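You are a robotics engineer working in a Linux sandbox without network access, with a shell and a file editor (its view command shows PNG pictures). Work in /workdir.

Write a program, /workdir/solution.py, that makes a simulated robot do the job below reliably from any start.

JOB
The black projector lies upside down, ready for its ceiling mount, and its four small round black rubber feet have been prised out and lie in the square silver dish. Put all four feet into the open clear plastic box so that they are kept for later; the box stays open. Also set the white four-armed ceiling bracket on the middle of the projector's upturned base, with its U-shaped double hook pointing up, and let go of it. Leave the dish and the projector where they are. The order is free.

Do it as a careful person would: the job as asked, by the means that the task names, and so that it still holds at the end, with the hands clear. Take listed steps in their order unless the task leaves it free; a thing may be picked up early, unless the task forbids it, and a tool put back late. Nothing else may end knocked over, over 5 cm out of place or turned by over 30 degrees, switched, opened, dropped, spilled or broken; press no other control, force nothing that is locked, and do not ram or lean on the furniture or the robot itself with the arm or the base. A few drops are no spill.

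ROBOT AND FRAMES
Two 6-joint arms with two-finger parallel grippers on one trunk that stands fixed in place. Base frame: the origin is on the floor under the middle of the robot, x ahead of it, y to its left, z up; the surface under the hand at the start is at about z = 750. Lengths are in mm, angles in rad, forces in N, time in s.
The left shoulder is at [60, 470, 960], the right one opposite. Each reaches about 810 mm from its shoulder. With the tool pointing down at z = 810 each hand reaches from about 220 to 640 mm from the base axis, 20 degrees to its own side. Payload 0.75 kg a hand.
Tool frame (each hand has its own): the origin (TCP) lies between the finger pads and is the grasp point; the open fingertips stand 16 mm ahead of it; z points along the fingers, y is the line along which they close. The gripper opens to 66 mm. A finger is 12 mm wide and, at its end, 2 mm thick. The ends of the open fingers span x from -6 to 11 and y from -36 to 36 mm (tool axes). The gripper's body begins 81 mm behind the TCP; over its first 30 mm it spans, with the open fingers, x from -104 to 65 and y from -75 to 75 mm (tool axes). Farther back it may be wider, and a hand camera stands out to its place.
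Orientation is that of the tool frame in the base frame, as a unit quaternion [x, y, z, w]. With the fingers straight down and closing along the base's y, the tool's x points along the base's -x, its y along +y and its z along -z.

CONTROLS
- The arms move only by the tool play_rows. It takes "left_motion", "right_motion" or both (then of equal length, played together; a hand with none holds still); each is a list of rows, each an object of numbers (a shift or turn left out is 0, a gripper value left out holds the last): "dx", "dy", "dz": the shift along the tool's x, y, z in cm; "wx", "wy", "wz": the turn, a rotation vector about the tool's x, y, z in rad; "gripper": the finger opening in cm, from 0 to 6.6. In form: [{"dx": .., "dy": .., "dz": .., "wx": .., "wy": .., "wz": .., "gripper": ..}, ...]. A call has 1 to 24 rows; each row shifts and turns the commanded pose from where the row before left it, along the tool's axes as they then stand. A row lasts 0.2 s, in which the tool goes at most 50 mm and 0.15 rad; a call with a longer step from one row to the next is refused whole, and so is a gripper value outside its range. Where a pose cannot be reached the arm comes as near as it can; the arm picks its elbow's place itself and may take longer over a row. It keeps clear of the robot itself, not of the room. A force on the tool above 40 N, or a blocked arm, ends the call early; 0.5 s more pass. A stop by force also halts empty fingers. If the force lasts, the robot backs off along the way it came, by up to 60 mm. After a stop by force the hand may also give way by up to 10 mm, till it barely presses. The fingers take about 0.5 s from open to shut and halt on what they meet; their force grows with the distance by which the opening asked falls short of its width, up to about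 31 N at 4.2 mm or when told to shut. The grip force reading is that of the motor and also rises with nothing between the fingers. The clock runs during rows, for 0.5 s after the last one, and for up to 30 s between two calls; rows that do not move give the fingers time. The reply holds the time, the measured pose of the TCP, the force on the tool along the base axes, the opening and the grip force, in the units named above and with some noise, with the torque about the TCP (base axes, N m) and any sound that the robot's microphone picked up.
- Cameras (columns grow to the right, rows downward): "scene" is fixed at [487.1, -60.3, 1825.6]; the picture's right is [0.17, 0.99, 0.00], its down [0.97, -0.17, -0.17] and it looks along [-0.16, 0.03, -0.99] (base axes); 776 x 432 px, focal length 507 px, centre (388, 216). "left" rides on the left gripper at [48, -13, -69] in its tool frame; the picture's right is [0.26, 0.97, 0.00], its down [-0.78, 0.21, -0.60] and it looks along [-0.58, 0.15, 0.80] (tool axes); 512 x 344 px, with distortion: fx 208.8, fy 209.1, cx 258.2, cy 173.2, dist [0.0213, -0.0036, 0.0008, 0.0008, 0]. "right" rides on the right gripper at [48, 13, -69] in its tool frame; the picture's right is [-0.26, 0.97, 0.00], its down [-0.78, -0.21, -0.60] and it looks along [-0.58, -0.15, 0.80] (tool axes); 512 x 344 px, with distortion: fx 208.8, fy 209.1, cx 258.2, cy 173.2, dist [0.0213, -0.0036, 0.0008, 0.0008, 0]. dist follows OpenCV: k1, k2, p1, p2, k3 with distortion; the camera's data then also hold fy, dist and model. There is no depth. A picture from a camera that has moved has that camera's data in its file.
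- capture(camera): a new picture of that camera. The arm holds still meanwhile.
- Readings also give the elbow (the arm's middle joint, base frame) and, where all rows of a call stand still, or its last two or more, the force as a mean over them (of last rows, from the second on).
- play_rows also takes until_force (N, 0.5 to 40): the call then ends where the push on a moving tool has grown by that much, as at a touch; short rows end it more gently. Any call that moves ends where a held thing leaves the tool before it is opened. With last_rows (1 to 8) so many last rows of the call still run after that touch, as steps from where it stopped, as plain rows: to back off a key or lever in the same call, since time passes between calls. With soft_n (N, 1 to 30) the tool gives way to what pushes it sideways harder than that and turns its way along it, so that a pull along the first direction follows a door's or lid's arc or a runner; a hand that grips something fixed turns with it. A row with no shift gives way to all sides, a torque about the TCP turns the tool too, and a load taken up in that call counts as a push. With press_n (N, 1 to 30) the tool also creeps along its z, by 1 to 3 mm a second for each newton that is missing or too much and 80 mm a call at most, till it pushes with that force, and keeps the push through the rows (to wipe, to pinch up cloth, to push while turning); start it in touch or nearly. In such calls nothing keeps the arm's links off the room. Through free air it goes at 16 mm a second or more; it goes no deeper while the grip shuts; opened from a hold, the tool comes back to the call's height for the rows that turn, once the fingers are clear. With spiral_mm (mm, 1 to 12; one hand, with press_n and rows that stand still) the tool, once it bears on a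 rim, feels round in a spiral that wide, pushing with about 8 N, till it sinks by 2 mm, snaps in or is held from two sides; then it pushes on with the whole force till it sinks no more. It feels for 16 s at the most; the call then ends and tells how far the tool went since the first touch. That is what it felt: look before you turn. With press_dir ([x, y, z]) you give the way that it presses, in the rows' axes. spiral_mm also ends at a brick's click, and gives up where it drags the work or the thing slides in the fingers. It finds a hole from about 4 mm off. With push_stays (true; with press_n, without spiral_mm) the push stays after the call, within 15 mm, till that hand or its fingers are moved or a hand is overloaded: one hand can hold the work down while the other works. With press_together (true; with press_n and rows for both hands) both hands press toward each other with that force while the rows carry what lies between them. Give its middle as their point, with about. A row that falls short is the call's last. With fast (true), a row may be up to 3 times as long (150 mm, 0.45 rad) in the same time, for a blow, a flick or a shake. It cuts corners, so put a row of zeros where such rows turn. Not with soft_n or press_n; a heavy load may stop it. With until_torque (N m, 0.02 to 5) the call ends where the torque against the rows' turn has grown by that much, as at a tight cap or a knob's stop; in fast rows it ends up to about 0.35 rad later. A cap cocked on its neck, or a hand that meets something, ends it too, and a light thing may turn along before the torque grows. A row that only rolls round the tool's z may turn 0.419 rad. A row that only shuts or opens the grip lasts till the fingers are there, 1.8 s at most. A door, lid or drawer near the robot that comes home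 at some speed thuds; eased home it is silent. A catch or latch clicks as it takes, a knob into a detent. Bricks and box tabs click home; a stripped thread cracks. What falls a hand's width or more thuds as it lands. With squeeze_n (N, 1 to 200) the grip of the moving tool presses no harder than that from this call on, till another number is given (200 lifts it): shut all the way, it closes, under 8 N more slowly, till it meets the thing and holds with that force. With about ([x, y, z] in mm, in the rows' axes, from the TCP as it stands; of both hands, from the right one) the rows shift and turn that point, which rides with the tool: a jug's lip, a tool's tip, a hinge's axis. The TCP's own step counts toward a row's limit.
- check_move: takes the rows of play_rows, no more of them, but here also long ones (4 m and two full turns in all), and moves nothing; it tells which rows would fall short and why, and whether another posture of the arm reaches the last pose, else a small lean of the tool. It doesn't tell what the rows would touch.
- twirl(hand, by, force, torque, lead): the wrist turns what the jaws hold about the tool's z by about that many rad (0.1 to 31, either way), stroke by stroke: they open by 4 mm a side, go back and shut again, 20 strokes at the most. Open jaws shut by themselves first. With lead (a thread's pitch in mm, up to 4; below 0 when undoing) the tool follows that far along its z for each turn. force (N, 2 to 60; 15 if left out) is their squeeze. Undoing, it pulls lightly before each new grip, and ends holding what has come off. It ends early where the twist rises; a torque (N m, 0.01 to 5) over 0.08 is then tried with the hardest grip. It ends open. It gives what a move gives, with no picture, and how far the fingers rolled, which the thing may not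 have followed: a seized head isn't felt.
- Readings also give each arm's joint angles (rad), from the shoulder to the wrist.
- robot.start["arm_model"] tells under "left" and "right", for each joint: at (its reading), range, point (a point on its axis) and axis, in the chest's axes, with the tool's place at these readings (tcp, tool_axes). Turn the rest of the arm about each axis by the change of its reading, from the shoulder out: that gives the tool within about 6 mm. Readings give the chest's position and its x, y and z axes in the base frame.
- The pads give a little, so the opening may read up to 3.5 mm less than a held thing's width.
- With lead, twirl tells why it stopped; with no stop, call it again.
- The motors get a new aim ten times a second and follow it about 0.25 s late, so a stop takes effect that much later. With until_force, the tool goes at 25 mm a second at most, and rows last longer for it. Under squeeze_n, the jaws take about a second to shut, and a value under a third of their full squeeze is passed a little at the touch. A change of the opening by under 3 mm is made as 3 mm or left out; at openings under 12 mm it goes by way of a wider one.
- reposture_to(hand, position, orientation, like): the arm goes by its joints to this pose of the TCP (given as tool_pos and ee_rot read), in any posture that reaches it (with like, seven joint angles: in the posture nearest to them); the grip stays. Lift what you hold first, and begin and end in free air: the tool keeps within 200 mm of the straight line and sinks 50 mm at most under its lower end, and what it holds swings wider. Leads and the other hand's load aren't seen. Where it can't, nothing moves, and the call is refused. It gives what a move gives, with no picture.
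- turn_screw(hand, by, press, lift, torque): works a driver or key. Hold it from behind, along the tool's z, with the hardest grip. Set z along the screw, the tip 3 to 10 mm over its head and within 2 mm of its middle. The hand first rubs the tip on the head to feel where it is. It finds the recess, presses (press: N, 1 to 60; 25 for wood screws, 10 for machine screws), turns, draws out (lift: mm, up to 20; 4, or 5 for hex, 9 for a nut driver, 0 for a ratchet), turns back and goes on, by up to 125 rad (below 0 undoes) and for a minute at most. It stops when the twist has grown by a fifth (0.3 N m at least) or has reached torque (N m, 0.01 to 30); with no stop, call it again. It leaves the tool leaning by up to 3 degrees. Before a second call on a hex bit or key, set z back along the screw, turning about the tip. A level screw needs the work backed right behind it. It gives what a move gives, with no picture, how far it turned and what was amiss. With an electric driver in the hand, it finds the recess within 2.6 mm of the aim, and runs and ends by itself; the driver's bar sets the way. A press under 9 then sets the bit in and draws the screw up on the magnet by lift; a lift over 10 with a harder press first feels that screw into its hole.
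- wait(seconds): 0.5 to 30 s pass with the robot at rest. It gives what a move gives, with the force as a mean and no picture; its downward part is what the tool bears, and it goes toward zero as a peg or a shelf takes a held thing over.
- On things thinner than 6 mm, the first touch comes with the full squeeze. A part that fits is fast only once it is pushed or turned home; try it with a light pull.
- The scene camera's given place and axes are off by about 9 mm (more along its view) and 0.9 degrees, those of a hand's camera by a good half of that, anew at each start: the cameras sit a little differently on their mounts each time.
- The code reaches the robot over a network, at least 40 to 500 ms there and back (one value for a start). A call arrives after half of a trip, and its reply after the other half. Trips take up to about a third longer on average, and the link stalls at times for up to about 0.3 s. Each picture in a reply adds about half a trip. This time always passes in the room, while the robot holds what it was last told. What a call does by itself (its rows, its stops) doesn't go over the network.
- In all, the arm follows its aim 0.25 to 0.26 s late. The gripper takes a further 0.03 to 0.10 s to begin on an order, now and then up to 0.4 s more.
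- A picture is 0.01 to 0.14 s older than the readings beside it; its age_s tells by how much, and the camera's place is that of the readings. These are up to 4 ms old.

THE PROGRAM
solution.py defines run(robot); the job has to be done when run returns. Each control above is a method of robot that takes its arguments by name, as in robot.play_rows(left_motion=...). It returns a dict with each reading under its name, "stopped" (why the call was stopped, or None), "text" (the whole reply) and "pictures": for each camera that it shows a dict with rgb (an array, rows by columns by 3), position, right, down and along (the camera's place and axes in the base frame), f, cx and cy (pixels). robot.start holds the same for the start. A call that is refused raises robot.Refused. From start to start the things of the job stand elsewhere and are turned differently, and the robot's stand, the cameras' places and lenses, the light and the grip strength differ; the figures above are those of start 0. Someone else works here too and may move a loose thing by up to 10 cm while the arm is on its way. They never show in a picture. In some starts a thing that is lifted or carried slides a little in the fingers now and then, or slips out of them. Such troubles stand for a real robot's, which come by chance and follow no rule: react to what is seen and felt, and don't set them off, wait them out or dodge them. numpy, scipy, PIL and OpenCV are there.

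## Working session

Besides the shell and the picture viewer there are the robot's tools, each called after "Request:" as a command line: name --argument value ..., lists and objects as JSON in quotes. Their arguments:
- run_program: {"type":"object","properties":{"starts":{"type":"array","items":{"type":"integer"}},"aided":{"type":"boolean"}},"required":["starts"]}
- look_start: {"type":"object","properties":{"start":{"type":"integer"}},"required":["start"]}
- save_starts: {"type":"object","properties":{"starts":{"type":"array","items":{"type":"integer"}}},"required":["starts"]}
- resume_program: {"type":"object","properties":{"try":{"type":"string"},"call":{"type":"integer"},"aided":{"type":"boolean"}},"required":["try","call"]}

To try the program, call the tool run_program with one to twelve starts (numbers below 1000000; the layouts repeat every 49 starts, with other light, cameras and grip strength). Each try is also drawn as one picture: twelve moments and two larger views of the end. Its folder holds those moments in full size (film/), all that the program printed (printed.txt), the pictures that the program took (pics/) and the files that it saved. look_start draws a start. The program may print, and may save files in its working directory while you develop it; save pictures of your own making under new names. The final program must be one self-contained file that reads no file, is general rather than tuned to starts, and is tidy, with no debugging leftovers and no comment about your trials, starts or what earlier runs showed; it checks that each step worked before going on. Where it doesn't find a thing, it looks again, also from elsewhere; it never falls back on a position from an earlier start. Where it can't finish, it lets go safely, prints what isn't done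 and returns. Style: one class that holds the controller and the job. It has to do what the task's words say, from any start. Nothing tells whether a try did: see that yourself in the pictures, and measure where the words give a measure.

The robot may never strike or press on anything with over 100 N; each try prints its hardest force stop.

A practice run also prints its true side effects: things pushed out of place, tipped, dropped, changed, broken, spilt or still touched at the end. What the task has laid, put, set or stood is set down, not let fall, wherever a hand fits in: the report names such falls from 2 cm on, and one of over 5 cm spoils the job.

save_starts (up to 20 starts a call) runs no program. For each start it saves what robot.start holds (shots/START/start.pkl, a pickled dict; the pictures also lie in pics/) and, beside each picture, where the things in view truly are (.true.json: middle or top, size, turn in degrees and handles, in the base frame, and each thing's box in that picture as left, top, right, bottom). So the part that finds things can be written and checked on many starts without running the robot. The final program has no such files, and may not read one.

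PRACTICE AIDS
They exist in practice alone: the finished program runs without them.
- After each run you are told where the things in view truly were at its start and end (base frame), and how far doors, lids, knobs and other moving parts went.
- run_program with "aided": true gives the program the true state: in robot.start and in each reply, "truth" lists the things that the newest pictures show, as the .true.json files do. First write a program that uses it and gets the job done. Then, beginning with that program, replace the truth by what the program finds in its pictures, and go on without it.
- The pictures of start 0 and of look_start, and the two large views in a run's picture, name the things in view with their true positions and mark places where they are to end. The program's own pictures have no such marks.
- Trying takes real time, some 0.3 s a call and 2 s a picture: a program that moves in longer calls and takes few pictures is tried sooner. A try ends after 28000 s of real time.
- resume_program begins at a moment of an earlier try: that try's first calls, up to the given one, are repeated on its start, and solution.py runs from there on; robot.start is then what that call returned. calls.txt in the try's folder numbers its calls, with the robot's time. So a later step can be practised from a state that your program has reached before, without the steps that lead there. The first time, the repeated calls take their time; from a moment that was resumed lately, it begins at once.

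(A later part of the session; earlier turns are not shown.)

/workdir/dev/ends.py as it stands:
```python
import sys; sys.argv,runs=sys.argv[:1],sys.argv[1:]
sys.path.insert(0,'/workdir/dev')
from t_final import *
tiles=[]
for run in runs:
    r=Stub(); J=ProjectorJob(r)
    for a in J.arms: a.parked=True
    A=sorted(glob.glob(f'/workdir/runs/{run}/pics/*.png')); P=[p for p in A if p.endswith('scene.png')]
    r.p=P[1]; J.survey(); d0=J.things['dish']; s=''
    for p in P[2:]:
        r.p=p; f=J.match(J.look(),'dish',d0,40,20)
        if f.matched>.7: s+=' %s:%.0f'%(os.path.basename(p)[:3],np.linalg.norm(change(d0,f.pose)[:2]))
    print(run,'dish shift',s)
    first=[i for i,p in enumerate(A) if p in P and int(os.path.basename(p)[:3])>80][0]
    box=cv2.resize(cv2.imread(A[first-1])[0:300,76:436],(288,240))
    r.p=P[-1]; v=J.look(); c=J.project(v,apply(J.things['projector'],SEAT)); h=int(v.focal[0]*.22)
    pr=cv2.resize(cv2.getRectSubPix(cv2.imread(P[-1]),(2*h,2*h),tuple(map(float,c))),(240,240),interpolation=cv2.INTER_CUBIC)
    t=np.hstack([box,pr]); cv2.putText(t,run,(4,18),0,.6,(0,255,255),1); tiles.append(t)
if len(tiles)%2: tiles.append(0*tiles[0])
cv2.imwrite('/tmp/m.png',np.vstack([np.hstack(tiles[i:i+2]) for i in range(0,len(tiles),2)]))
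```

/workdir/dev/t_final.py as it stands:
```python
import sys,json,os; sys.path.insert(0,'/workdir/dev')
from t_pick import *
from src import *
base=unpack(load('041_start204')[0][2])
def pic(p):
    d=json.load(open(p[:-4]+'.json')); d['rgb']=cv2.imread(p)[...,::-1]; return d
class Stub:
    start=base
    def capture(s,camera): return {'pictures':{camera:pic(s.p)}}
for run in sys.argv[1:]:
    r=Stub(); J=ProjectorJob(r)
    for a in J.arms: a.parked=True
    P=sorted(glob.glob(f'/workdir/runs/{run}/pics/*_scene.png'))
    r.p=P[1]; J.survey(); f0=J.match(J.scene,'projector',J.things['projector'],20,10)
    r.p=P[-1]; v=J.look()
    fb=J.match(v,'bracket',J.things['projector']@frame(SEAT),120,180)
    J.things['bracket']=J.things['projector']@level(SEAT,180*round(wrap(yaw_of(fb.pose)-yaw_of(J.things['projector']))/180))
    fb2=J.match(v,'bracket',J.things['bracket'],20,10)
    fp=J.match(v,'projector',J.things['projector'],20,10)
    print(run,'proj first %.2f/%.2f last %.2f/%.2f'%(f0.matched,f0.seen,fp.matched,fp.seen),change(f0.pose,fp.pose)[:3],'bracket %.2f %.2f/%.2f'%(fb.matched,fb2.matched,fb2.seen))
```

```bash
cd /workdir && cmp src.py solution.py && echo same; for r in $(ls runs | grep ^054); do cat runs/$r/printed.txt; done; OMP_NUM_THREADS=1 python dev/ends.py $(ls runs | grep ^054)
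```

```text
same
054_start1025 dish shift  135:3 140:3 182:3 184:3 196:3 202:3 211:3 213:3 222:3
054_start1026 dish shift  141:4 145:4 183:4 185:4 193:4
054_start1027 dish shift  140:5 144:5 186:5 188:5 199:5
054_start1028 dish shift  139:2 143:2 185:2 187:2 195:2
054_start1029 dish shift  141:4 147:4 185:4 187:4 197:4
054_start1030 dish shift  140:3 146:3 183:3 185:3 193:3
054_start1031 dish shift  137:2 142:2 178:2 180:2 191:2
054_start1032 dish shift  138:3 143:3 180:3 182:3 193:3
054_start1033 dish shift  140:3 145:3 182:3 184:3 194:3
054_start1034 dish shift  142:2 147:2 154:2 161:1 171:1 176:2 185:2 187:2 196:2
054_start1035 dish shift  139:4 144:4 166:3 171:3 182:4 184:4 195:4
054_start1036 dish shift  142:4 146:4 187:4 189:4 199:4
```

View /tmp/m.png

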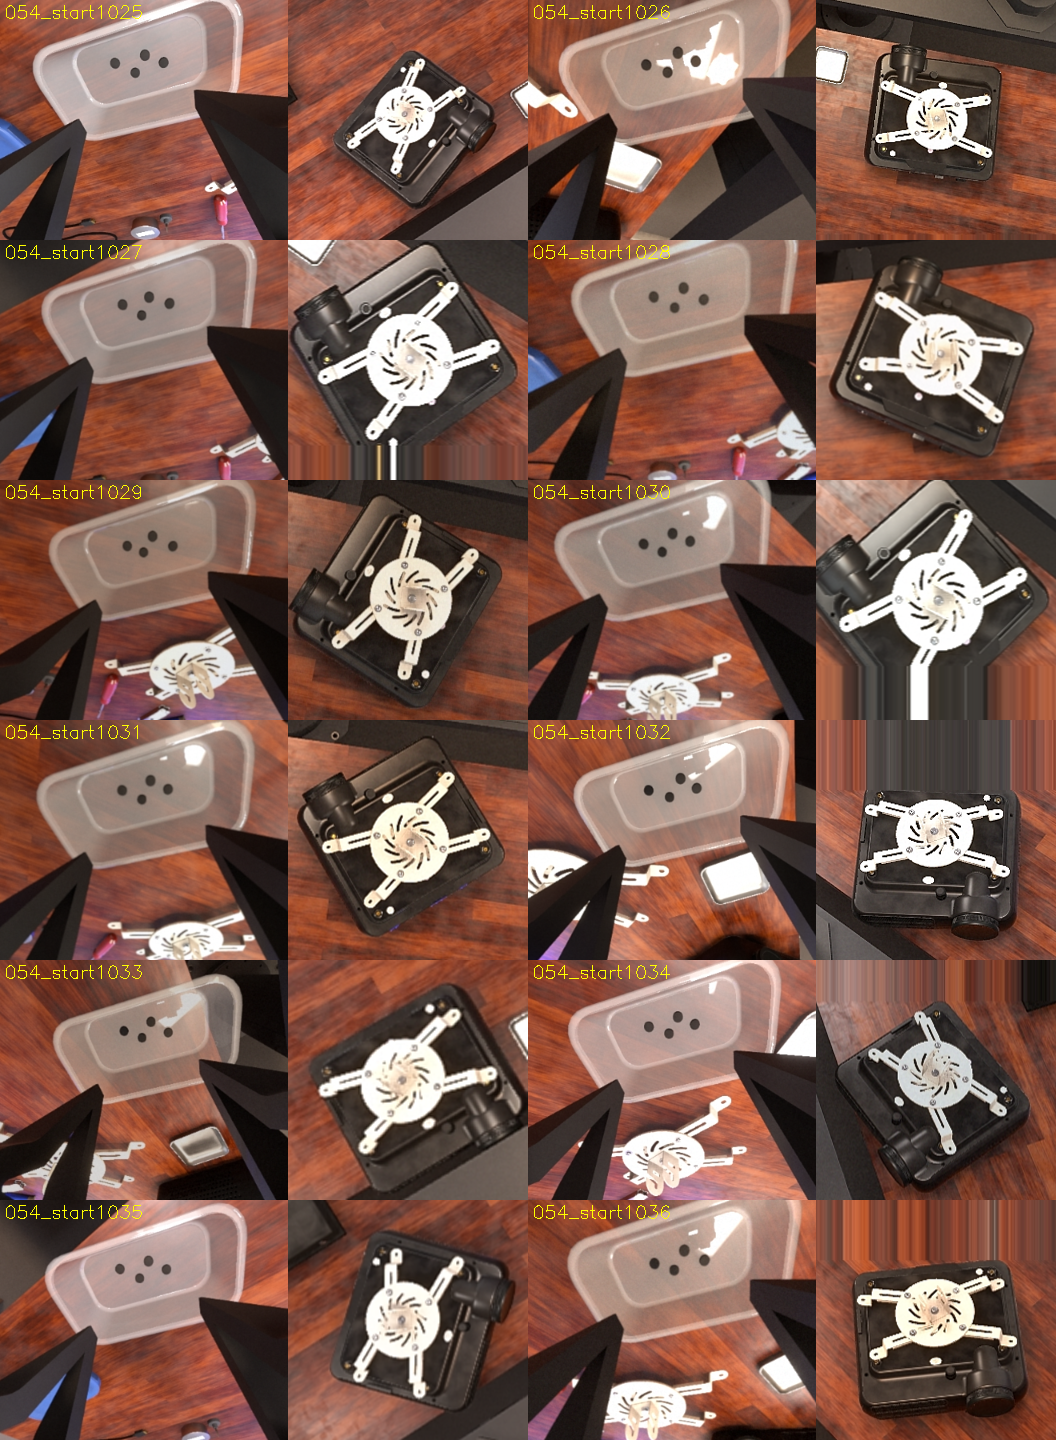

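Request:
run_program --starts '[1037,1038,1039,1040,1041,1042,1043,1044,1045,1046,1047,1048]'

```text
start 1037: the program ran to its end; ended at 310 s after 161 calls; force stops 0; side effects: none; picture: runs/055_start1037/film.png
truly, at the start (base frame, mm): rubber foot middle [312.0, -32.0, 756.0], turned -90.0 degrees; food box middle [329.0, -345.0, 780.0], turned 132.0 degrees; rubber foot middle [312.0, -68.0, 756.0], turned -90.0 degrees; rubber foot middle [348.0, -32.0, 756.0], turned -90.0 degrees; rubber foot middle [348.0, -68.0, 756.0], turned -90.0 degrees; ceiling bracket middle [560.0, -150.0, 775.0], turned -90.0 degrees; projector middle [409.0, 244.0, 810.0], turned -87.0 degrees; screw dish middle [330.0, -50.0, 756.0], turned -90.0 degrees; tilt foot middle [314.0, 224.0, 857.0], turned -87.0 degrees; focus ring middle [267.0, 156.0, 822.0], turned to 20.0 degrees (shut 0.0, open 120.0); lens cap middle [257.0, 156.0, 822.0], turned -87.0 degrees; first bracket arm middle [481.0, -135.0, 767.0], slid to 0.0 (shut -46.0, open 24.0); first arm pivot middle [502.0, -147.0, 774.0], turned to 0.0 degrees (shut -60.0, open 40.0); bracket yoke middle [560.0, -150.0, 792.0], turned to 0.0 degrees (shut 0.0, open 360.0); fourth arm pivot middle [563.0, -211.0, 774.0], turned to -0.0 degrees (shut -60.0, open 40.0); fourth bracket arm middle [576.0, -233.0, 767.0], slid to 0.0 (shut -48.0, open 22.0)
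truly, at the end (base frame, mm): food box middle [329.0, -345.0, 780.0], turned 132.0 degrees; ceiling bracket middle [423.0, 245.0, 889.0], turned 49.0 degrees; projector middle [409.0, 244.0, 810.0], turned -87.0 degrees; screw dish middle [330.0, -46.0, 756.0], turned -90.0 degrees; lid middle [380.0, -600.0, 763.0], turned -90.0 degrees; dust filter middle [432.0, 387.0, 817.0], turned -87.0 degrees; third bracket arm middle [377.0, 297.0, 884.0], slid to -0.6 (shut -34.0, open 36.0); third arm pivot middle [381.0, 286.0, 890.0], turned to 0.1 degrees (shut -60.0, open 40.0); fourth bracket arm middle [465.0, 318.0, 880.0], slid to -0.0 (shut -48.0, open 22.0); fourth arm pivot middle [460.0, 293.0, 887.0], turned to -0.5 degrees (shut -60.0, open 40.0); bracket yoke middle [423.0, 245.0, 906.0], turned to -0.6 degrees (shut 0.0, open 360.0); tilt foot middle [314.0, 224.0, 857.0], turned -87.0 degrees
truly, parts that move: focus ring turns from 0 (shut) to 120 (open) degrees: 20 at the start, 20 to 20 on the way, 20 at the end; first bracket arm slides from -46 (shut) to 24 (open) mm: 0 at the start, 0 to 0.1 on the way, 0.1 at the end; first arm pivot turns from -60 (shut) to 40 (open) degrees: 0 at the start, -0.1 to 2.1 on the way, 1 at the end; bracket yoke turns from 0 (shut) to 360 (open) degrees: 0 at the start, -0.6 to 0.1 on the way, -0.6 at the end; fourth arm pivot turns from -60 (shut) to 40 (open) degrees: -0 at the start, -0.5 to -0 on the way, -0.5 at the end; fourth bracket arm slides from -48 (shut) to 22 (open) mm: 0 at the start, 0 to 0 on the way, -0 at the end; second bracket arm slides from -48 (shut) to 22 (open) mm: -0 at the start, -0 to -0 on the way, 0 at the end; third bracket arm slides from -34 (shut) to 36 (open) mm: -0 at the start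, -0.6 to -0 on the way, -0.6 at the end

start 1038: the program ran to its end; ended at 327 s after 173 calls; force stops 0; side effects: none; picture: runs/055_start1038/film.png
truly, at the start (base frame, mm): food box middle [258.0, -309.0, 780.0], turned -111.0 degrees; rubber foot middle [298.0, -32.0, 756.0], turned -90.0 degrees; rubber foot middle [298.0, -68.0, 756.0], turned -90.0 degrees; ceiling bracket middle [510.0, -150.0, 775.0], turned -90.0 degrees; projector middle [409.0, 294.0, 810.0], turned -81.0 degrees; screw dish middle [280.0, -50.0, 756.0], turned -90.0 degrees; lens cap middle [269.0, 189.0, 822.0], turned -81.0 degrees; focus ring middle [278.0, 190.0, 822.0], turned to 20.0 degrees (shut 0.0, open 120.0); tilt foot middle [317.0, 263.0, 857.0], turned -81.0 degrees; fourth arm pivot middle [513.0, -210.0, 774.0], turned to -0.0 degrees (shut -60.0, open 40.0); fourth bracket arm middle [526.0, -233.0, 767.0], slid to 0.0 (shut -48.0, open 22.0); bracket yoke middle [510.0, -149.0, 792.0], turned to 0.0 degrees (shut 0.0, open 360.0); first arm pivot middle [452.0, -147.0, 774.0], turned to 0.0 degrees (shut -60.0, open 40.0); cross-head screwdriver middle [675.0, -285.0, 761.0], turned 85.0 degrees; first bracket arm middle [431.0, -135.0, 767.0], slid to 0.0 (shut -46.0, open 24.0); bit stand middle [625.0, -400.0, 758.0], turned -90.0 degrees
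truly, at the end (base frame, mm): food box middle [258.0, -309.0, 780.0], turned -111.0 degrees; ceiling bracket middle [420.0, 295.0, 889.0], turned -125.0 degrees; projector middle [409.0, 294.0, 810.0], turned -81.0 degrees; screw dish middle [283.0, -50.0, 756.0], turned -90.0 degrees; lid middle [330.0, -600.0, 763.0], turned -90.0 degrees; first bracket arm middle [363.0, 352.0, 884.0], slid to 0.1 (shut -46.0, open 24.0); dust filter middle [416.0, 439.0, 817.0], turned -81.0 degrees; first arm pivot middle [374.0, 331.0, 890.0], turned to 1.5 degrees (shut -60.0, open 40.0); second bracket arm middle [454.0, 372.0, 878.0], slid to -0.1 (shut -48.0, open 22.0); second arm pivot middle [452.0, 346.0, 885.0], turned to 0.7 degrees (shut -60.0, open 40.0); bracket yoke middle [422.0, 295.0, 906.0], turned to 0.2 degrees (shut 0.0, open 360.0); tilt foot middle [317.0, 263.0, 857.0], turned -81.0 degrees; fourth arm pivot middle [388.0, 243.0, 890.0], turned to 0.0 degrees (shut -60.0, open 40.0); video lead plug middle [570.0, -570.0, 755.0], turned 0.0 degrees; third arm pivot middle [466.0, 259.0, 885.0], turned to -1.0 degrees (shut -60.0, open 40.0); fourth bracket arm middle [386.0, 218.0, 884.0], slid to 0.0 (shut -48.0, open 22.0)
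truly, parts that move: focus ring turns from 0 (shut) to 120 (open) degrees: 20 at the start, 20 to 20 on the way, 20 at the end; fourth arm pivot turns from -60 (shut) to 40 (open) degrees: -0 at the start, -0.1 to 0.1 on the way, 0 at the end; fourth bracket arm slides from -48 (shut) to 22 (open) mm: 0 at the start, 0 to 0 on the way, 0 at the end; bracket yoke turns from 0 (shut) to 360 (open) degrees: 0 at the start, 0 to 2 on the way, 0.2 at the end; first arm pivot turns from -60 (shut) to 40 (open) degrees: 0 at the start, -0.5 to 1.5 on the way, 1.5 at the end; first bracket arm slides from -46 (shut) to 24 (open) mm: 0 at the start, -0.1 to 0.1 on the way, 0.1 at the end; second bracket arm slides from -48 (shut) to 22 (open) mm: -0 at the start, -0.1 to -0 on the way, -0.1 at the end; second arm pivot turns from -60 (shut) to 40 (open) degrees: 0 at the start, 0 to 0.7 on the way, 0.7 at the end

start 1039: the program ran to its end; ended at 328 s after 165 calls; force stops 0; side effects: none; picture: runs/055_start1039/film.png
truly, at the start (base frame, mm): rubber foot middle [312.0, 18.0, 756.0], turned -90.0 degrees; food box middle [345.0, -316.0, 780.0], turned 52.0 degrees; rubber foot middle [312.0, -18.0, 756.0], turned -90.0 degrees; rubber foot middle [348.0, 18.0, 756.0], turned -90.0 degrees; rubber foot middle [348.0, -18.0, 756.0], turned -90.0 degrees; ceiling bracket middle [560.0, -100.0, 775.0], turned -90.0 degrees; projector middle [392.0, 343.0, 810.0], turned -37.0 degrees; screw dish middle [330.0, 0.0, 756.0], turned -90.0 degrees; lens cap middle [363.0, 170.0, 822.0], turned -37.0 degrees; focus ring middle [369.0, 178.0, 822.0], turned to 20.0 degrees (shut 0.0, open 120.0); tilt foot middle [346.0, 257.0, 857.0], turned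 -37.0 degrees; first bracket arm middle [481.0, -85.0, 767.0], slid to 0.0 (shut -46.0, open 24.0); second bracket arm middle [544.0, -17.0, 767.0], slid to -0.0 (shut -48.0, open 22.0); first arm pivot middle [502.0, -97.0, 774.0], turned to 0.0 degrees (shut -60.0, open 40.0); second arm pivot middle [557.0, -39.0, 774.0], turned to 0.0 degrees (shut -60.0, open 40.0); bracket yoke middle [560.0, -99.0, 792.0], turned to 0.0 degrees (shut 0.0, open 360.0)
truly, at the end (base frame, mm): rubber foot middle [318.0, -328.0, 757.0], turned -179.0 degrees; food box middle [345.0, -316.0, 780.0], turned 52.0 degrees; rubber foot middle [342.0, -324.0, 757.0], turned 128.0 degrees; rubber foot middle [338.0, -302.0, 757.0], turned -154.0 degrees; ceiling bracket middle [395.0, 353.0, 889.0], turned 100.0 degrees; projector middle [392.0, 343.0, 810.0], turned -37.0 degrees; screw dish middle [329.0, 4.0, 756.0], turned -90.0 degrees; fourth bracket arm middle [366.0, 431.0, 878.0], slid to 0.0 (shut -48.0, open 22.0); dust filter middle [296.0, 452.0, 817.0], turned -37.0 degrees; fourth arm pivot middle [382.0, 412.0, 885.0], turned to 0.5 degrees (shut -60.0, open 40.0); third bracket arm middle [326.0, 351.0, 884.0], slid to 0.1 (shut -34.0, open 36.0); lid middle [380.0, -550.0, 763.0], turned -90.0 degrees; third arm pivot middle [338.0, 346.0, 891.0], turned to -3.4 degrees (shut -60.0, open 40.0); bracket yoke middle [396.0, 353.0, 906.0], turned to 2.0 degrees (shut 0.0, open 360.0); first arm pivot middle [453.0, 359.0, 885.0], turned to -0.5 degrees (shut -60.0, open 40.0); first bracket arm middle [475.0, 351.0, 878.0], slid to -0.1 (shut -46.0, open 24.0)
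truly, parts that move: focus ring turns from 0 (shut) to 120 (open) degrees: 20 at the start, 20 to 20 on the way, 20 at the end; first bracket arm slides from -46 (shut) to 24 (open) mm: 0 at the start, -0.1 to 0 on the way, -0.1 at the end; second bracket arm slides from -48 (shut) to 22 (open) mm: -0 at the start, -0.1 to -0 on the way, -0.1 at the end; first arm pivot turns from -60 (shut) to 40 (open) degrees: 0 at the start, -1.5 to 0 on the way, -0.5 at the end; second arm pivot turns from -60 (shut) to 40 (open) degrees: 0 at the start, -0.2 to 0 on the way, -0 at the end; bracket yoke turns from 0 (shut) to 360 (open) degrees: 0 at the start, 0 to 2 on the way, 2 at the end; third arm pivot turns from -60 (shut) to 40 (open) degrees: -0 at the start, -3.4 to 0.1 on the way, -3.4 at the end; fourth bracket arm slides from -48 (shut) to 22 (open) mm: 0 at the start, 0 to 0 on the way, 0 at the end

start 1040: the program ran to its end; ended at 338 s after 161 calls; force stops 0; side effects: none; picture: runs/055_start1040/film.png
truly, at the start (base frame, mm): rubber foot middle [362.0, -32.0, 756.0], turned -90.0 degrees; food box middle [405.0, -279.0, 780.0], turned -141.0 degrees; rubber foot middle [362.0, -68.0, 756.0], turned -90.0 degrees; rubber foot middle [398.0, -32.0, 756.0], turned -90.0 degrees; rubber foot middle [398.0, -68.0, 756.0], turned -90.0 degrees; ceiling bracket middle [610.0, -150.0, 775.0], turned -90.0 degrees; projector middle [485.0, 276.0, 810.0], turned -62.0 degrees; screw dish middle [380.0, -50.0, 756.0], turned -90.0 degrees; lens cap middle [386.0, 131.0, 822.0], turned -62.0 degrees; focus ring middle [394.0, 136.0, 822.0], turned to 20.0 degrees (shut 0.0, open 120.0); tilt foot middle [407.0, 217.0, 857.0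], turned -62.0 degrees; first bracket arm middle [531.0, -135.0, 767.0], slid to 0.0 (shut -46.0, open 24.0); second bracket arm middle [594.0, -67.0, 767.0], slid to -0.0 (shut -48.0, open 22.0); dust filter middle [445.0, 415.0, 817.0], turned -62.0 degrees; first arm pivot middle [552.0, -147.0, 774.0], turned to 0.0 degrees (shut -60.0, open 40.0); second arm pivot middle [607.0, -89.0, 774.0], turned to 0.0 degrees (shut -60.0, open 40.0)
truly, at the end (base frame, mm): food box middle [405.0, -279.0, 780.0], turned -141.0 degrees; rubber foot middle [423.0, -265.0, 757.0], turned 178.0 degrees; ceiling bracket middle [489.0, 282.0, 889.0], turned -105.0 degrees; projector middle [485.0, 276.0, 810.0], turned -62.0 degrees; screw dish middle [382.0, -49.0, 756.0], turned -90.0 degrees; lid middle [430.0, -600.0, 763.0], turned -90.0 degrees; dust filter middle [445.0, 415.0, 817.0], turned -62.0 degrees; first bracket arm middle [418.0, 318.0, 885.0], slid to -0.0 (shut -46.0, open 24.0); second bracket arm middle [495.0, 366.0, 879.0], slid to 0.0 (shut -48.0, open 22.0); first arm pivot middle [434.0, 300.0, 891.0], turned to -5.1 degrees (shut -60.0, open 40.0); second arm pivot middle [502.0, 342.0, 885.0], turned to 0.3 degrees (shut -60.0, open 40.0); bracket yoke middle [491.0, 283.0, 906.0], turned to -0.1 degrees (shut 0.0, open 360.0)
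truly, parts that move: focus ring turns from 0 (shut) to 120 (open) degrees: 20 at the start, 20 to 20 on the way, 20 at the end; first bracket arm slides from -46 (shut) to 24 (open) mm: 0 at the start, 0 to 0 on the way, -0 at the end; second bracket arm slides from -48 (shut) to 22 (open) mm: -0 at the start, -0 to -0 on the way, 0 at the end; first arm pivot turns from -60 (shut) to 40 (open) degrees: 0 at the start, -5.1 to 0 on the way, -5.1 at the end; second arm pivot turns from -60 (shut) to 40 (open) degrees: 0 at the start, -0.4 to 0.3 on the way, 0.3 at the end; bracket yoke turns from 0 (shut) to 360 (open) degrees: 0 at the start, -1.3 to 0.3 on the way, -0.1 at the end; third arm pivot turns from -60 (shut) to 40 (open) degrees: -0 at the start, -0 to 0.4 on the way, 0.4 at the end; fourth bracket arm slides from -48 (shut) to 22 (open) mm: 0 at the start, 0 to 0 on the way, -0 at the end

start 1041: the program ran to its end; ended at 336 s after 163 calls; force stops 0; side effects: none; picture: runs/055_start1041/film.png
truly, at the start (base frame, mm): rubber foot middle [312.0, -32.0, 756.0], turned -90.0 degrees; food box middle [389.0, -231.0, 780.0], turned 65.0 degrees; rubber foot middle [312.0, -68.0, 756.0], turned -90.0 degrees; rubber foot middle [348.0, -32.0, 756.0], turned -90.0 degrees; rubber foot middle [348.0, -68.0, 756.0], turned -90.0 degrees; ceiling bracket middle [560.0, -150.0, 775.0], turned -90.0 degrees; projector middle [480.0, 218.0, 810.0], turned -115.0 degrees; screw dish middle [330.0, -50.0, 756.0], turned -90.0 degrees; focus ring middle [314.0, 205.0, 822.0], turned to 20.0 degrees (shut 0.0, open 120.0); lens cap middle [305.0, 209.0, 822.0], turned -115.0 degrees; tilt foot middle [387.0, 244.0, 857.0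], turned -115.0 degrees; first bracket arm middle [481.0, -135.0, 767.0], slid to 0.0 (shut -46.0, open 24.0); first arm pivot middle [502.0, -147.0, 774.0], turned to 0.0 degrees (shut -60.0, open 40.0); bracket yoke middle [560.0, -150.0, 792.0], turned to 0.0 degrees (shut 0.0, open 360.0); fourth arm pivot middle [563.0, -211.0, 774.0], turned to -0.0 degrees (shut -60.0, open 40.0); fourth bracket arm middle [576.0, -233.0, 767.0], slid to 0.0 (shut -48.0, open 22.0)
truly, at the end (base frame, mm): food box middle [389.0, -231.0, 780.0], turned 65.0 degrees; rubber foot middle [392.0, -239.0, 757.0], turned -163.0 degrees; ceiling bracket middle [491.0, 213.0, 889.0], turned 22.0 degrees; projector middle [480.0, 218.0, 810.0], turned -115.0 degrees; screw dish middle [332.0, -45.0, 756.0], turned -91.0 degrees; lid middle [380.0, -600.0, 763.0], turned -90.0 degrees; third bracket arm middle [474.0, 280.0, 884.0], slid to -0.1 (shut -34.0, open 36.0); tilt foot middle [387.0, 244.0, 857.0], turned -115.0 degrees; third arm pivot middle [473.0, 268.0, 890.0], turned to -0.5 degrees (shut -60.0, open 40.0)
truly, parts that move: focus ring turns from 0 (shut) to 120 (open) degrees: 20 at the start, 20 to 20 on the way, 20 at the end; first bracket arm slides from -46 (shut) to 24 (open) mm: 0 at the start, 0 to 0 on the way, 0 at the end; first arm pivot turns from -60 (shut) to 40 (open) degrees: 0 at the start, -0.1 to 0.4 on the way, -0.1 at the end; bracket yoke turns from 0 (shut) to 360 (open) degrees: 0 at the start, -0.7 to 0.2 on the way, -0.3 at the end; fourth arm pivot turns from -60 (shut) to 40 (open) degrees: -0 at the start, -0.4 to 0.1 on the way, -0.4 at the end; fourth bracket arm slides from -48 (shut) to 22 (open) mm: 0 at the start, 0 to 0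 on the way, -0 at the end; second bracket arm slides from -48 (shut) to 22 (open) mm: -0 at the start, -0 to -0 on the way, 0 at the end; second arm pivot turns from -60 (shut) to 40 (open) degrees: 0 at the start, -0.1 to 0.3 on the way, 0.3 at the end

start 1042: the program ran to its end; ended at 333 s after 167 calls; force stops 0; side effects: none; picture: runs/055_start1042/film.png
truly, at the start (base frame, mm): rubber foot middle [362.0, -32.0, 756.0], turned -90.0 degrees; food box middle [442.0, -295.0, 780.0], turned 179.0 degrees; rubber foot middle [362.0, -68.0, 756.0], turned -90.0 degrees; rubber foot middle [398.0, -32.0, 756.0], turned -90.0 degrees; rubber foot middle [398.0, -68.0, 756.0], turned -90.0 degrees; ceiling bracket middle [610.0, -150.0, 775.0], turned -90.0 degrees; projector middle [474.0, 257.0, 810.0], turned -7.0 degrees; screw dish middle [380.0, -50.0, 756.0], turned -90.0 degrees; tilt foot middle [477.0, 160.0, 857.0], turned -7.0 degrees; dust filter middle [337.0, 304.0, 817.0], turned -7.0 degrees; lens cap middle [535.0, 92.0, 822.0], turned -7.0 degrees; focus ring middle [536.0, 102.0, 822.0], turned to 20.0 degrees (shut 0.0, open 120.0); first arm pivot middle [552.0, -147.0, 774.0], turned to 0.0 degrees (shut -60.0, open 40.0); first bracket arm middle [531.0, -135.0, 767.0], slid to 0.0 (shut -46.0, open 24.0); fourth arm pivot middle [613.0, -211.0, 774.0], turned to -0.0 degrees (shut -60.0, open 40.0); bracket yoke middle [610.0, -150.0, 792.0], turned to 0.0 degrees (shut 0.0, open 360.0)
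truly, at the end (base frame, mm): rubber foot middle [467.0, -306.0, 757.0], turned -54.0 degrees; food box middle [442.0, -295.0, 780.0], turned 179.0 degrees; rubber foot middle [451.0, -292.0, 757.0], turned -51.0 degrees; rubber foot middle [421.0, -292.0, 757.0], turned -47.0 degrees; rubber foot middle [437.0, -308.0, 757.0], turned -47.0 degrees; ceiling bracket middle [481.0, 263.0, 889.0], turned -51.0 degrees; projector middle [474.0, 257.0, 810.0], turned -7.0 degrees; screw dish middle [373.0, -43.0, 756.0], turned -88.0 degrees; lid middle [430.0, -600.0, 763.0], turned -90.0 degrees; second bracket arm middle [417.0, 317.0, 878.0], slid to 0.0 (shut -48.0, open 22.0); second arm pivot middle [441.0, 308.0, 885.0], turned to 0.4 degrees (shut -60.0, open 40.0); dust filter middle [337.0, 304.0, 817.0], turned -7.0 degrees; bracket yoke middle [481.0, 264.0, 906.0], turned to 0.9 degrees (shut 0.0, open 360.0); third arm pivot middle [528.0, 296.0, 885.0], turned to -0.1 degrees (shut -60.0, open 40.0); first bracket arm middle [410.0, 226.0, 885.0], slid to 0.0 (shut -46.0, open 24.0); first arm pivot middle [434.0, 229.0, 891.0], turned to -4.1 degrees (shut -60.0, open 40.0)
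truly, parts that move: focus ring turns from 0 (shut) to 120 (open) degrees: 20 at the start, 20 to 20 on the way, 20 at the end; first arm pivot turns from -60 (shut) to 40 (open) degrees: 0 at the start, -4.1 to 0 on the way, -4.1 at the end; first bracket arm slides from -46 (shut) to 24 (open) mm: 0 at the start, 0 to 0 on the way, 0 at the end; fourth arm pivot turns from -60 (shut) to 40 (open) degrees: -0 at the start, -0.3 to 0.3 on the way, 0.1 at the end; bracket yoke turns from 0 (shut) to 360 (open) degrees: 0 at the start, -0.5 to 0.9 on the way, 0.9 at the end; second bracket arm slides from -48 (shut) to 22 (open) mm: -0 at the start, -0 to -0 on the way, 0 at the end; second arm pivot turns from -60 (shut) to 40 (open) degrees: 0 at the start, -0.1 to 0.4 on the way, 0.4 at the end; fourth bracket arm slides from -48 (shut) to 22 (open) mm: 0 at the start, 0 to 0 on the way, -0 at the end

start 1043: the program ran to its end; ended at 337 s after 159 calls; force stops 0; side effects: none; picture: runs/055_start1043/film.png
truly, at the start (base frame, mm): rubber foot middle [362.0, -32.0, 756.0], turned -90.0 degrees; food box middle [393.0, -367.0, 780.0], turned 111.0 degrees; rubber foot middle [362.0, -68.0, 756.0], turned -90.0 degrees; rubber foot middle [398.0, -32.0, 756.0], turned -90.0 degrees; rubber foot middle [398.0, -68.0, 756.0], turned -90.0 degrees; ceiling bracket middle [610.0, -150.0, 775.0], turned -90.0 degrees; projector middle [472.0, 264.0, 810.0], turned -47.0 degrees; screw dish middle [380.0, -50.0, 756.0], turned -90.0 degrees; tilt foot middle [412.0, 187.0, 857.0], turned -47.0 degrees; lens cap middle [413.0, 99.0, 822.0], turned -47.0 degrees; focus ring middle [420.0, 105.0, 822.0], turned to 20.0 degrees (shut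 0.0, open 120.0); dust filter middle [398.0, 388.0, 817.0], turned -47.0 degrees; first bracket arm middle [531.0, -135.0, 767.0], slid to 0.0 (shut -46.0, open 24.0); second bracket arm middle [594.0, -67.0, 767.0], slid to -0.0 (shut -48.0, open 22.0); first arm pivot middle [552.0, -147.0, 774.0], turned to 0.0 degrees (shut -60.0, open 40.0); second arm pivot middle [607.0, -90.0, 774.0], turned to 0.0 degrees (shut -60.0, open 40.0)
truly, at the end (base frame, mm): rubber foot middle [400.0, -372.0, 757.0], turned -94.0 degrees; food box middle [393.0, -367.0, 780.0], turned 111.0 degrees; rubber foot middle [393.0, -394.0, 757.0], turned -99.0 degrees; rubber foot middle [385.0, -345.0, 757.0], turned -118.0 degrees; ceiling bracket middle [480.0, 273.0, 889.0], turned -91.0 degrees; projector middle [472.0, 264.0, 810.0], turned -47.0 degrees; screw dish middle [381.0, -45.0, 756.0], turned -90.0 degrees; lid middle [430.0, -600.0, 763.0], turned -90.0 degrees; dust filter middle [398.0, 388.0, 817.0], turned -47.0 degrees; second bracket arm middle [466.0, 355.0, 878.0], slid to 0.0 (shut -48.0, open 22.0); first bracket arm middle [402.0, 290.0, 884.0], slid to 0.1 (shut -46.0, open 24.0); second arm pivot middle [478.0, 333.0, 885.0], turned to 0.4 degrees (shut -60.0, open 40.0); first arm pivot middle [423.0, 277.0, 890.0], turned to -2.6 degrees (shut -60.0, open 40.0); bracket yoke middle [482.0, 274.0, 906.0], turned to 0.8 degrees (shut 0.0, open 360.0)
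truly, parts that move: focus ring turns from 0 (shut) to 120 (open) degrees: 20 at the start, 20 to 20 on the way, 20 at the end; first bracket arm slides from -46 (shut) to 24 (open) mm: 0 at the start, 0 to 0.1 on the way, 0.1 at the end; second bracket arm slides from -48 (shut) to 22 (open) mm: -0 at the start, -0 to -0 on the way, 0 at the end; first arm pivot turns from -60 (shut) to 40 (open) degrees: 0 at the start, -2.6 to 1.1 on the way, -2.6 at the end; second arm pivot turns from -60 (shut) to 40 (open) degrees: 0 at the start, -0.2 to 0.5 on the way, 0.4 at the end; bracket yoke turns from 0 (shut) to 360 (open) degrees: 0 at the start, -0.7 to 0.8 on the way, 0.8 at the end; fourth arm pivot turns from -60 (shut) to 40 (open) degrees: -0 at the start, -0.2 to 0.5 on the way, -0.1 at the end; fourth bracket arm slides from -48 (shut) to 22 (open) mm: 0 at the start, 0 to 0 on the way, -0 at the end

start 1044: the program ran to its end; ended at 324 s after 160 calls; force stops 0; side effects: none; picture: runs/055_start1044/film.png
truly, at the start (base frame, mm): rubber foot middle [312.0, 18.0, 756.0], turned -90.0 degrees; food box middle [369.0, -156.0, 780.0], turned 129.0 degrees; rubber foot middle [312.0, -18.0, 756.0], turned -90.0 degrees; rubber foot middle [348.0, 18.0, 756.0], turned -90.0 degrees; rubber foot middle [348.0, -18.0, 756.0], turned -90.0 degrees; ceiling bracket middle [560.0, -100.0, 775.0], turned -90.0 degrees; projector middle [446.0, 361.0, 810.0], turned -61.0 degrees; screw dish middle [330.0, 0.0, 756.0], turned -90.0 degrees; lens cap middle [349.0, 214.0, 822.0], turned -61.0 degrees; focus ring middle [357.0, 219.0, 822.0], turned to 20.0 degrees (shut 0.0, open 120.0); tilt foot middle [369.0, 301.0, 857.0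], turned -61.0 degrees; first bracket arm middle [481.0, -85.0, 767.0], slid to 0.0 (shut -46.0, open 24.0); first arm pivot middle [502.0, -97.0, 774.0], turned to 0.0 degrees (shut -60.0, open 40.0); bracket yoke middle [560.0, -100.0, 792.0], turned to 0.0 degrees (shut 0.0, open 360.0); second arm pivot middle [557.0, -40.0, 774.0], turned to 0.0 degrees (shut -60.0, open 40.0); second bracket arm middle [544.0, -17.0, 767.0], slid to -0.0 (shut -48.0, open 22.0)
truly, at the end (base frame, mm): food box middle [369.0, -156.0, 780.0], turned 129.0 degrees; ceiling bracket middle [457.0, 365.0, 889.0], turned -106.0 degrees; projector middle [446.0, 361.0, 810.0], turned -61.0 degrees; screw dish middle [332.0, 4.0, 756.0], turned -90.0 degrees; dust filter middle [404.0, 499.0, 817.0], turned -61.0 degrees; first bracket arm middle [385.0, 401.0, 884.0], slid to -0.0 (shut -46.0, open 24.0); second bracket arm middle [464.0, 448.0, 878.0], slid to 0.0 (shut -48.0, open 22.0); first arm pivot middle [402.0, 384.0, 890.0], turned to -1.3 degrees (shut -60.0, open 40.0); second arm pivot middle [470.0, 424.0, 885.0], turned to 0.2 degrees (shut -60.0, open 40.0); lid middle [380.0, -550.0, 763.0], turned -90.0 degrees; bracket yoke middle [458.0, 366.0, 906.0], turned to 0.5 degrees (shut 0.0, open 360.0); tilt foot middle [369.0, 301.0, 857.0], turned -61.0 degrees; fourth arm pivot middle [443.0, 306.0, 890.0], turned to 0.1 degrees (shut -60.0, open 40.0); third arm pivot middle [511.0, 346.0, 885.0], turned to -0.0 degrees (shut -60.0, open 40.0); third bracket arm middle [520.0, 337.0, 878.0], slid to -0.0 (shut -34.0, open 36.0); fourth bracket arm middle [449.0, 281.0, 884.0], slid to -0.0 (shut -48.0, open 22.0)
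truly, parts that move: focus ring turns from 0 (shut) to 120 (open) degrees: 20 at the start, 20 to 20 on the way, 20 at the end; first bracket arm slides from -46 (shut) to 24 (open) mm: 0 at the start, 0 to 0 on the way, -0 at the end; first arm pivot turns from -60 (shut) to 40 (open) degrees: 0 at the start, -1.3 to 0.3 on the way, -1.3 at the end; bracket yoke turns from 0 (shut) to 360 (open) degrees: 0 at the start, -0.5 to 0.5 on the way, 0.5 at the end; second arm pivot turns from -60 (shut) to 40 (open) degrees: 0 at the start, -0.2 to 0.2 on the way, 0.2 at the end; second bracket arm slides from -48 (shut) to 22 (open) mm: -0 at the start, -0 to -0 on the way, 0 at the end; fourth bracket arm slides from -48 (shut) to 22 (open) mm: 0 at the start, 0 to 0 on the way, -0 at the end; third bracket arm slides from -34 (shut) to 36 (open) mm: -0 at the start, -0 to -0 on the way, -0 at the end

start 1045: the program ran to its end; ended at 325 s after 163 calls; force stops 0; side effects: none; picture: runs/055_start1045/film.png
truly, at the start (base frame, mm): rubber foot middle [312.0, -32.0, 756.0], turned -90.0 degrees; food box middle [342.0, -258.0, 780.0], turned 25.0 degrees; rubber foot middle [312.0, -68.0, 756.0], turned -90.0 degrees; rubber foot middle [348.0, -32.0, 756.0], turned -90.0 degrees; rubber foot middle [348.0, -68.0, 756.0], turned -90.0 degrees; ceiling bracket middle [560.0, -150.0, 775.0], turned -90.0 degrees; projector middle [423.0, 371.0, 810.0], turned -50.0 degrees; screw dish middle [330.0, -50.0, 756.0], turned -90.0 degrees; lens cap middle [358.0, 208.0, 822.0], turned -50.0 degrees; focus ring middle [365.0, 215.0, 822.0], turned to 20.0 degrees (shut 0.0, open 120.0); tilt foot middle [360.0, 297.0, 857.0], turned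 -50.0 degrees; first bracket arm middle [481.0, -135.0, 767.0], slid to 0.0 (shut -46.0, open 24.0); first arm pivot middle [502.0, -147.0, 774.0], turned to 0.0 degrees (shut -60.0, open 40.0); bracket yoke middle [560.0, -150.0, 792.0], turned to 0.0 degrees (shut 0.0, open 360.0); fourth arm pivot middle [563.0, -211.0, 774.0], turned to -0.0 degrees (shut -60.0, open 40.0); fourth bracket arm middle [576.0, -233.0, 767.0], slid to 0.0 (shut -48.0, open 22.0)
truly, at the end (base frame, mm): food box middle [342.0, -258.0, 780.0], turned 25.0 degrees; ceiling bracket middle [429.0, 380.0, 889.0], turned -93.0 degrees; projector middle [423.0, 371.0, 810.0], turned -50.0 degrees; screw dish middle [331.0, -47.0, 756.0], turned -90.0 degrees; dust filter middle [353.0, 498.0, 817.0], turned -50.0 degrees; second bracket arm middle [417.0, 463.0, 878.0], slid to -0.0 (shut -48.0, open 22.0); first bracket arm middle [351.0, 400.0, 884.0], slid to 0.2 (shut -46.0, open 24.0); second arm pivot middle [429.0, 441.0, 885.0], turned to 0.6 degrees (shut -60.0, open 40.0); first arm pivot middle [372.0, 387.0, 890.0], turned to -1.7 degrees (shut -60.0, open 40.0); lid middle [380.0, -600.0, 763.0], turned -90.0 degrees; bracket yoke middle [431.0, 382.0, 906.0], turned to 0.7 degrees (shut 0.0, open 360.0); third arm pivot middle [487.0, 374.0, 885.0], turned to -0.3 degrees (shut -60.0, open 40.0); fourth arm pivot middle [429.0, 320.0, 890.0], turned to -0.3 degrees (shut -60.0, open 40.0); third bracket arm middle [497.0, 367.0, 878.0], slid to -0.1 (shut -34.0, open 36.0); tilt foot middle [360.0, 297.0, 857.0], turned -50.0 degrees; fourth bracket arm middle [440.0, 297.0, 884.0], slid to -0.0 (shut -48.0, open 22.0)
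truly, parts that move: focus ring turns from 0 (shut) to 120 (open) degrees: 20 at the start, 20 to 20 on the way, 20 at the end; first bracket arm slides from -46 (shut) to 24 (open) mm: 0 at the start, 0 to 0.2 on the way, 0.2 at the end; first arm pivot turns from -60 (shut) to 40 (open) degrees: 0 at the start, -1.8 to 0.7 on the way, -1.7 at the end; bracket yoke turns from 0 (shut) to 360 (open) degrees: 0 at the start, -0.4 to 0.7 on the way, 0.7 at the end; fourth arm pivot turns from -60 (shut) to 40 (open) degrees: -0 at the start, -0.3 to -0 on the way, -0.3 at the end; fourth bracket arm slides from -48 (shut) to 22 (open) mm: 0 at the start, 0 to 0 on the way, -0 at the end; second bracket arm slides from -48 (shut) to 22 (open) mm: -0 at the start, -0 to -0 on the way, -0 at the end; third arm pivot turns from -60 (shut) to 40 (open) degrees: -0 at the start, -0.4 to -0 on the way, -0.3 at the end

start 1046: the program ran to its end; ended at 395 s after 186 calls; force stops 0; side effects: none; picture: runs/055_start1046/film.png
truly, at the start (base frame, mm): rubber foot middle [312.0, -32.0, 756.0], turned -90.0 degrees; food box middle [360.0, -176.0, 780.0], turned 5.0 degrees; rubber foot middle [312.0, -68.0, 756.0], turned -90.0 degrees; rubber foot middle [348.0, -32.0, 756.0], turned -90.0 degrees; rubber foot middle [348.0, -68.0, 756.0], turned -90.0 degrees; ceiling bracket middle [560.0, -150.0, 775.0], turned -90.0 degrees; projector middle [438.0, 234.0, 810.0], turned -49.0 degrees; screw dish middle [330.0, -50.0, 756.0], turned -90.0 degrees; tilt foot middle [375.0, 159.0, 857.0], turned -49.0 degrees; lens cap middle [373.0, 70.0, 822.0], turned -49.0 degrees; focus ring middle [380.0, 77.0, 822.0], turned to 20.0 degrees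 (shut 0.0, open 120.0); first arm pivot middle [502.0, -147.0, 774.0], turned to 0.0 degrees (shut -60.0, open 40.0); first bracket arm middle [481.0, -135.0, 767.0], slid to 0.0 (shut -46.0, open 24.0); bracket yoke middle [560.0, -149.0, 792.0], turned to 0.0 degrees (shut 0.0, open 360.0); fourth arm pivot middle [563.0, -210.0, 774.0], turned to -0.0 degrees (shut -60.0, open 40.0); fourth bracket arm middle [576.0, -233.0, 767.0], slid to 0.0 (shut -48.0, open 22.0)
truly, at the end (base frame, mm): rubber foot middle [365.0, -174.0, 757.0], turned -7.0 degrees; food box middle [360.0, -176.0, 780.0], turned 5.0 degrees; rubber foot middle [352.0, -189.0, 757.0], turned -10.0 degrees; rubber foot middle [383.0, -186.0, 757.0], turned 27.0 degrees; ceiling bracket middle [446.0, 240.0, 889.0], turned 86.0 degrees; projector middle [438.0, 234.0, 810.0], turned -49.0 degrees; screw dish middle [335.0, -48.0, 756.0], turned -89.0 degrees; lid middle [380.0, -600.0, 763.0], turned -90.0 degrees; dust filter middle [368.0, 360.0, 817.0], turned -49.0 degrees; fourth bracket arm middle [435.0, 323.0, 878.0], slid to -0.0 (shut -48.0, open 22.0); fourth arm pivot middle [447.0, 300.0, 885.0], turned to 0.1 degrees (shut -60.0, open 40.0); third bracket arm middle [378.0, 253.0, 884.0], slid to -0.0 (shut -34.0, open 36.0); third arm pivot middle [388.0, 247.0, 890.0], turned to -1.5 degrees (shut -60.0, open 40.0); bracket yoke middle [446.0, 240.0, 906.0], turned to 0.7 degrees (shut 0.0, open 360.0)
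truly, parts that move: focus ring turns from 0 (shut) to 120 (open) degrees: 20 at the start, 20 to 20 on the way, 20 at the end; first arm pivot turns from -60 (shut) to 40 (open) degrees: 0 at the start, 0 to 0.4 on the way, 0.3 at the end; first bracket arm slides from -46 (shut) to 24 (open) mm: 0 at the start, 0 to 0 on the way, 0 at the end; bracket yoke turns from 0 (shut) to 360 (open) degrees: 0 at the start, -0.2 to 0.7 on the way, 0.7 at the end; fourth arm pivot turns from -60 (shut) to 40 (open) degrees: -0 at the start, -0.1 to 0.1 on the way, 0.1 at the end; fourth bracket arm slides from -48 (shut) to 22 (open) mm: 0 at the start, 0 to 0 on the way, -0 at the end; second bracket arm slides from -48 (shut) to 22 (open) mm: -0 at the start, -0 to -0 on the way, -0 at the end; second arm pivot turns from -60 (shut) to 40 (open) degrees: 0 at the start, 0 to 0.3 on the way, 0.2 at the end

start 1047: the program ran to its end; ended at 391 s after 177 calls; force stops 0; side effects: none; picture: runs/055_start1047/film.png
truly, at the start (base frame, mm): rubber foot middle [312.0, 18.0, 756.0], turned -90.0 degrees; food box middle [431.0, -279.0, 780.0], turned -179.0 degrees; rubber foot middle [312.0, -18.0, 756.0], turned -90.0 degrees; rubber foot middle [348.0, 18.0, 756.0], turned -90.0 degrees; rubber foot middle [348.0, -18.0, 756.0], turned -90.0 degrees; ceiling bracket middle [560.0, -100.0, 775.0], turned -90.0 degrees; projector middle [451.0, 248.0, 810.0], turned -103.0 degrees; screw dish middle [330.0, 0.0, 756.0], turned -90.0 degrees; tilt foot middle [354.0, 255.0, 857.0], turned -103.0 degrees; focus ring middle [291.0, 202.0, 822.0], turned to 20.0 degrees (shut 0.0, open 120.0); lens cap middle [281.0, 204.0, 822.0], turned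 -103.0 degrees; first bracket arm middle [481.0, -85.0, 767.0], slid to 0.0 (shut -46.0, open 24.0); first arm pivot middle [502.0, -97.0, 774.0], turned to 0.0 degrees (shut -60.0, open 40.0); bracket yoke middle [560.0, -99.0, 792.0], turned to 0.0 degrees (shut 0.0, open 360.0); fourth arm pivot middle [563.0, -160.0, 774.0], turned to -0.0 degrees (shut -60.0, open 40.0); fourth bracket arm middle [576.0, -183.0, 767.0], slid to 0.0 (shut -48.0, open 22.0)
truly, at the end (base frame, mm): food box middle [431.0, -279.0, 780.0], turned -179.0 degrees; rubber foot middle [422.0, -293.0, 757.0], turned -13.0 degrees; rubber foot middle [455.0, -287.0, 757.0], turned 15.0 degrees; ceiling bracket middle [466.0, 246.0, 889.0], turned 34.0 degrees; projector middle [451.0, 248.0, 810.0], turned -103.0 degrees; screw dish middle [332.0, 2.0, 756.0], turned -90.0 degrees; lid middle [380.0, -550.0, 763.0], turned -90.0 degrees; third bracket arm middle [436.0, 308.0, 884.0], slid to -0.1 (shut -34.0, open 36.0); third arm pivot middle [437.0, 296.0, 890.0], turned to -0.9 degrees (shut -60.0, open 40.0); dust filter middle [512.0, 380.0, 817.0], turned -103.0 degrees; tilt foot middle [354.0, 255.0, 857.0], turned -103.0 degrees; fourth bracket arm middle [526.0, 305.0, 878.0], slid to -0.0 (shut -48.0, open 22.0); bracket yoke middle [467.0, 246.0, 906.0], turned to -1.2 degrees (shut 0.0, open 360.0); fourth arm pivot middle [515.0, 282.0, 885.0], turned to 0.4 degrees (shut -60.0, open 40.0)
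truly, parts that move: focus ring turns from 0 (shut) to 120 (open) degrees: 20 at the start, 20 to 20 on the way, 20 at the end; first bracket arm slides from -46 (shut) to 24 (open) mm: 0 at the start, 0 to 0 on the way, -0 at the end; first arm pivot turns from -60 (shut) to 40 (open) degrees: 0 at the start, -3.4 to 0 on the way, -2 at the end; bracket yoke turns from 0 (shut) to 360 (open) degrees: 0 at the start, -1.2 to 0.1 on the way, -1.2 at the end; fourth arm pivot turns from -60 (shut) to 40 (open) degrees: -0 at the start, -0 to 1 on the way, 0.4 at the end; fourth bracket arm slides from -48 (shut) to 22 (open) mm: 0 at the start, 0 to 0 on the way, -0 at the end; second bracket arm slides from -48 (shut) to 22 (open) mm: -0 at the start, -0 to -0 on the way, -0 at the end; second arm pivot turns from -60 (shut) to 40 (open) degrees: 0 at the start, -0.2 to 0.7 on the way, 0.7 at the end
move_bracket was cut short: stopped in row 9 (left hand): the held thing left the tool; the commanded pose is now the measured one

start 1048: the program ran to its end; ended at 329 s after 158 calls; force stops 0; side effects: none; picture: runs/055_start1048/film.png
truly, at the start (base frame, mm): rubber foot middle [312.0, 18.0, 756.0], turned -90.0 degrees; food box middle [382.0, -177.0, 780.0], turned 66.0 degrees; rubber foot middle [312.0, -18.0, 756.0], turned -90.0 degrees; rubber foot middle [348.0, 18.0, 756.0], turned -90.0 degrees; rubber foot middle [348.0, -18.0, 756.0], turned -90.0 degrees; ceiling bracket middle [560.0, -100.0, 775.0], turned -90.0 degrees; projector middle [386.0, 277.0, 810.0], turned -88.0 degrees; screw dish middle [330.0, 0.0, 756.0], turned -90.0 degrees; tilt foot middle [290.0, 258.0, 857.0], turned -88.0 degrees; focus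 ring middle [243.0, 191.0, 822.0], turned to 20.0 degrees (shut 0.0, open 120.0); lens cap middle [233.0, 191.0, 822.0], turned -88.0 degrees; first bracket arm middle [481.0, -85.0, 767.0], slid to 0.0 (shut -46.0, open 24.0); first arm pivot middle [502.0, -97.0, 774.0], turned to 0.0 degrees (shut -60.0, open 40.0); bracket yoke middle [560.0, -99.0, 792.0], turned to 0.0 degrees (shut 0.0, open 360.0); fourth arm pivot middle [563.0, -160.0, 774.0], turned to -0.0 degrees (shut -60.0, open 40.0); second arm pivot middle [557.0, -39.0, 774.0], turned to 0.0 degrees (shut -60.0, open 40.0)
truly, at the end (base frame, mm): food box middle [382.0, -177.0, 780.0], turned 66.0 degrees; rubber foot middle [382.0, -184.0, 757.0], turned -164.0 degrees; rubber foot middle [393.0, -153.0, 757.0], turned -102.0 degrees; ceiling bracket middle [394.0, 279.0, 889.0], turned 47.0 degrees; projector middle [386.0, 277.0, 810.0], turned -88.0 degrees; screw dish middle [330.0, 0.0, 756.0], turned -90.0 degrees; lid middle [380.0, -550.0, 763.0], turned -90.0 degrees; dust filter middle [411.0, 420.0, 817.0], turned -88.0 degrees; third bracket arm middle [349.0, 332.0, 884.0], slid to -0.0 (shut -34.0, open 36.0); third arm pivot middle [354.0, 321.0, 891.0], turned to 0.5 degrees (shut -60.0, open 40.0); fourth bracket arm middle [438.0, 350.0, 878.0], slid to -0.0 (shut -48.0, open 22.0); fourth arm pivot middle [433.0, 325.0, 885.0], turned to 0.2 degrees (shut -60.0, open 40.0); bracket yoke middle [394.0, 279.0, 906.0], turned to 0.5 degrees (shut 0.0, open 360.0); tilt foot middle [290.0, 258.0, 857.0], turned -88.0 degrees; second arm pivot middle [355.0, 233.0, 891.0], turned to 0.0 degrees (shut -60.0, open 40.0)
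truly, parts that move: focus ring turns from 0 (shut) to 120 (open) degrees: 20 at the start, 20 to 20 on the way, 20 at the end; first bracket arm slides from -46 (shut) to 24 (open) mm: 0 at the start, 0 to 0 on the way, -0 at the end; first arm pivot turns from -60 (shut) to 40 (open) degrees: 0 at the start, -0.2 to 0.9 on the way, 0.2 at the end; bracket yoke turns from 0 (shut) to 360 (open) degrees: 0 at the start, -0.3 to 0.6 on the way, 0.5 at the end; fourth arm pivot turns from -60 (shut) to 40 (open) degrees: -0 at the start, -0.2 to 0.2 on the way, 0.2 at the end; second arm pivot turns from -60 (shut) to 40 (open) degrees: 0 at the start, -0.1 to 0.6 on the way, 0 at the end; second bracket arm slides from -48 (shut) to 22 (open) mm: -0 at the start, -0 to -0 on the way, 0 at the end; fourth bracket arm slides from -48 (shut) to 22 (open) mm: 0 at the start, 0 to 0 on the way, -0 at the end
```

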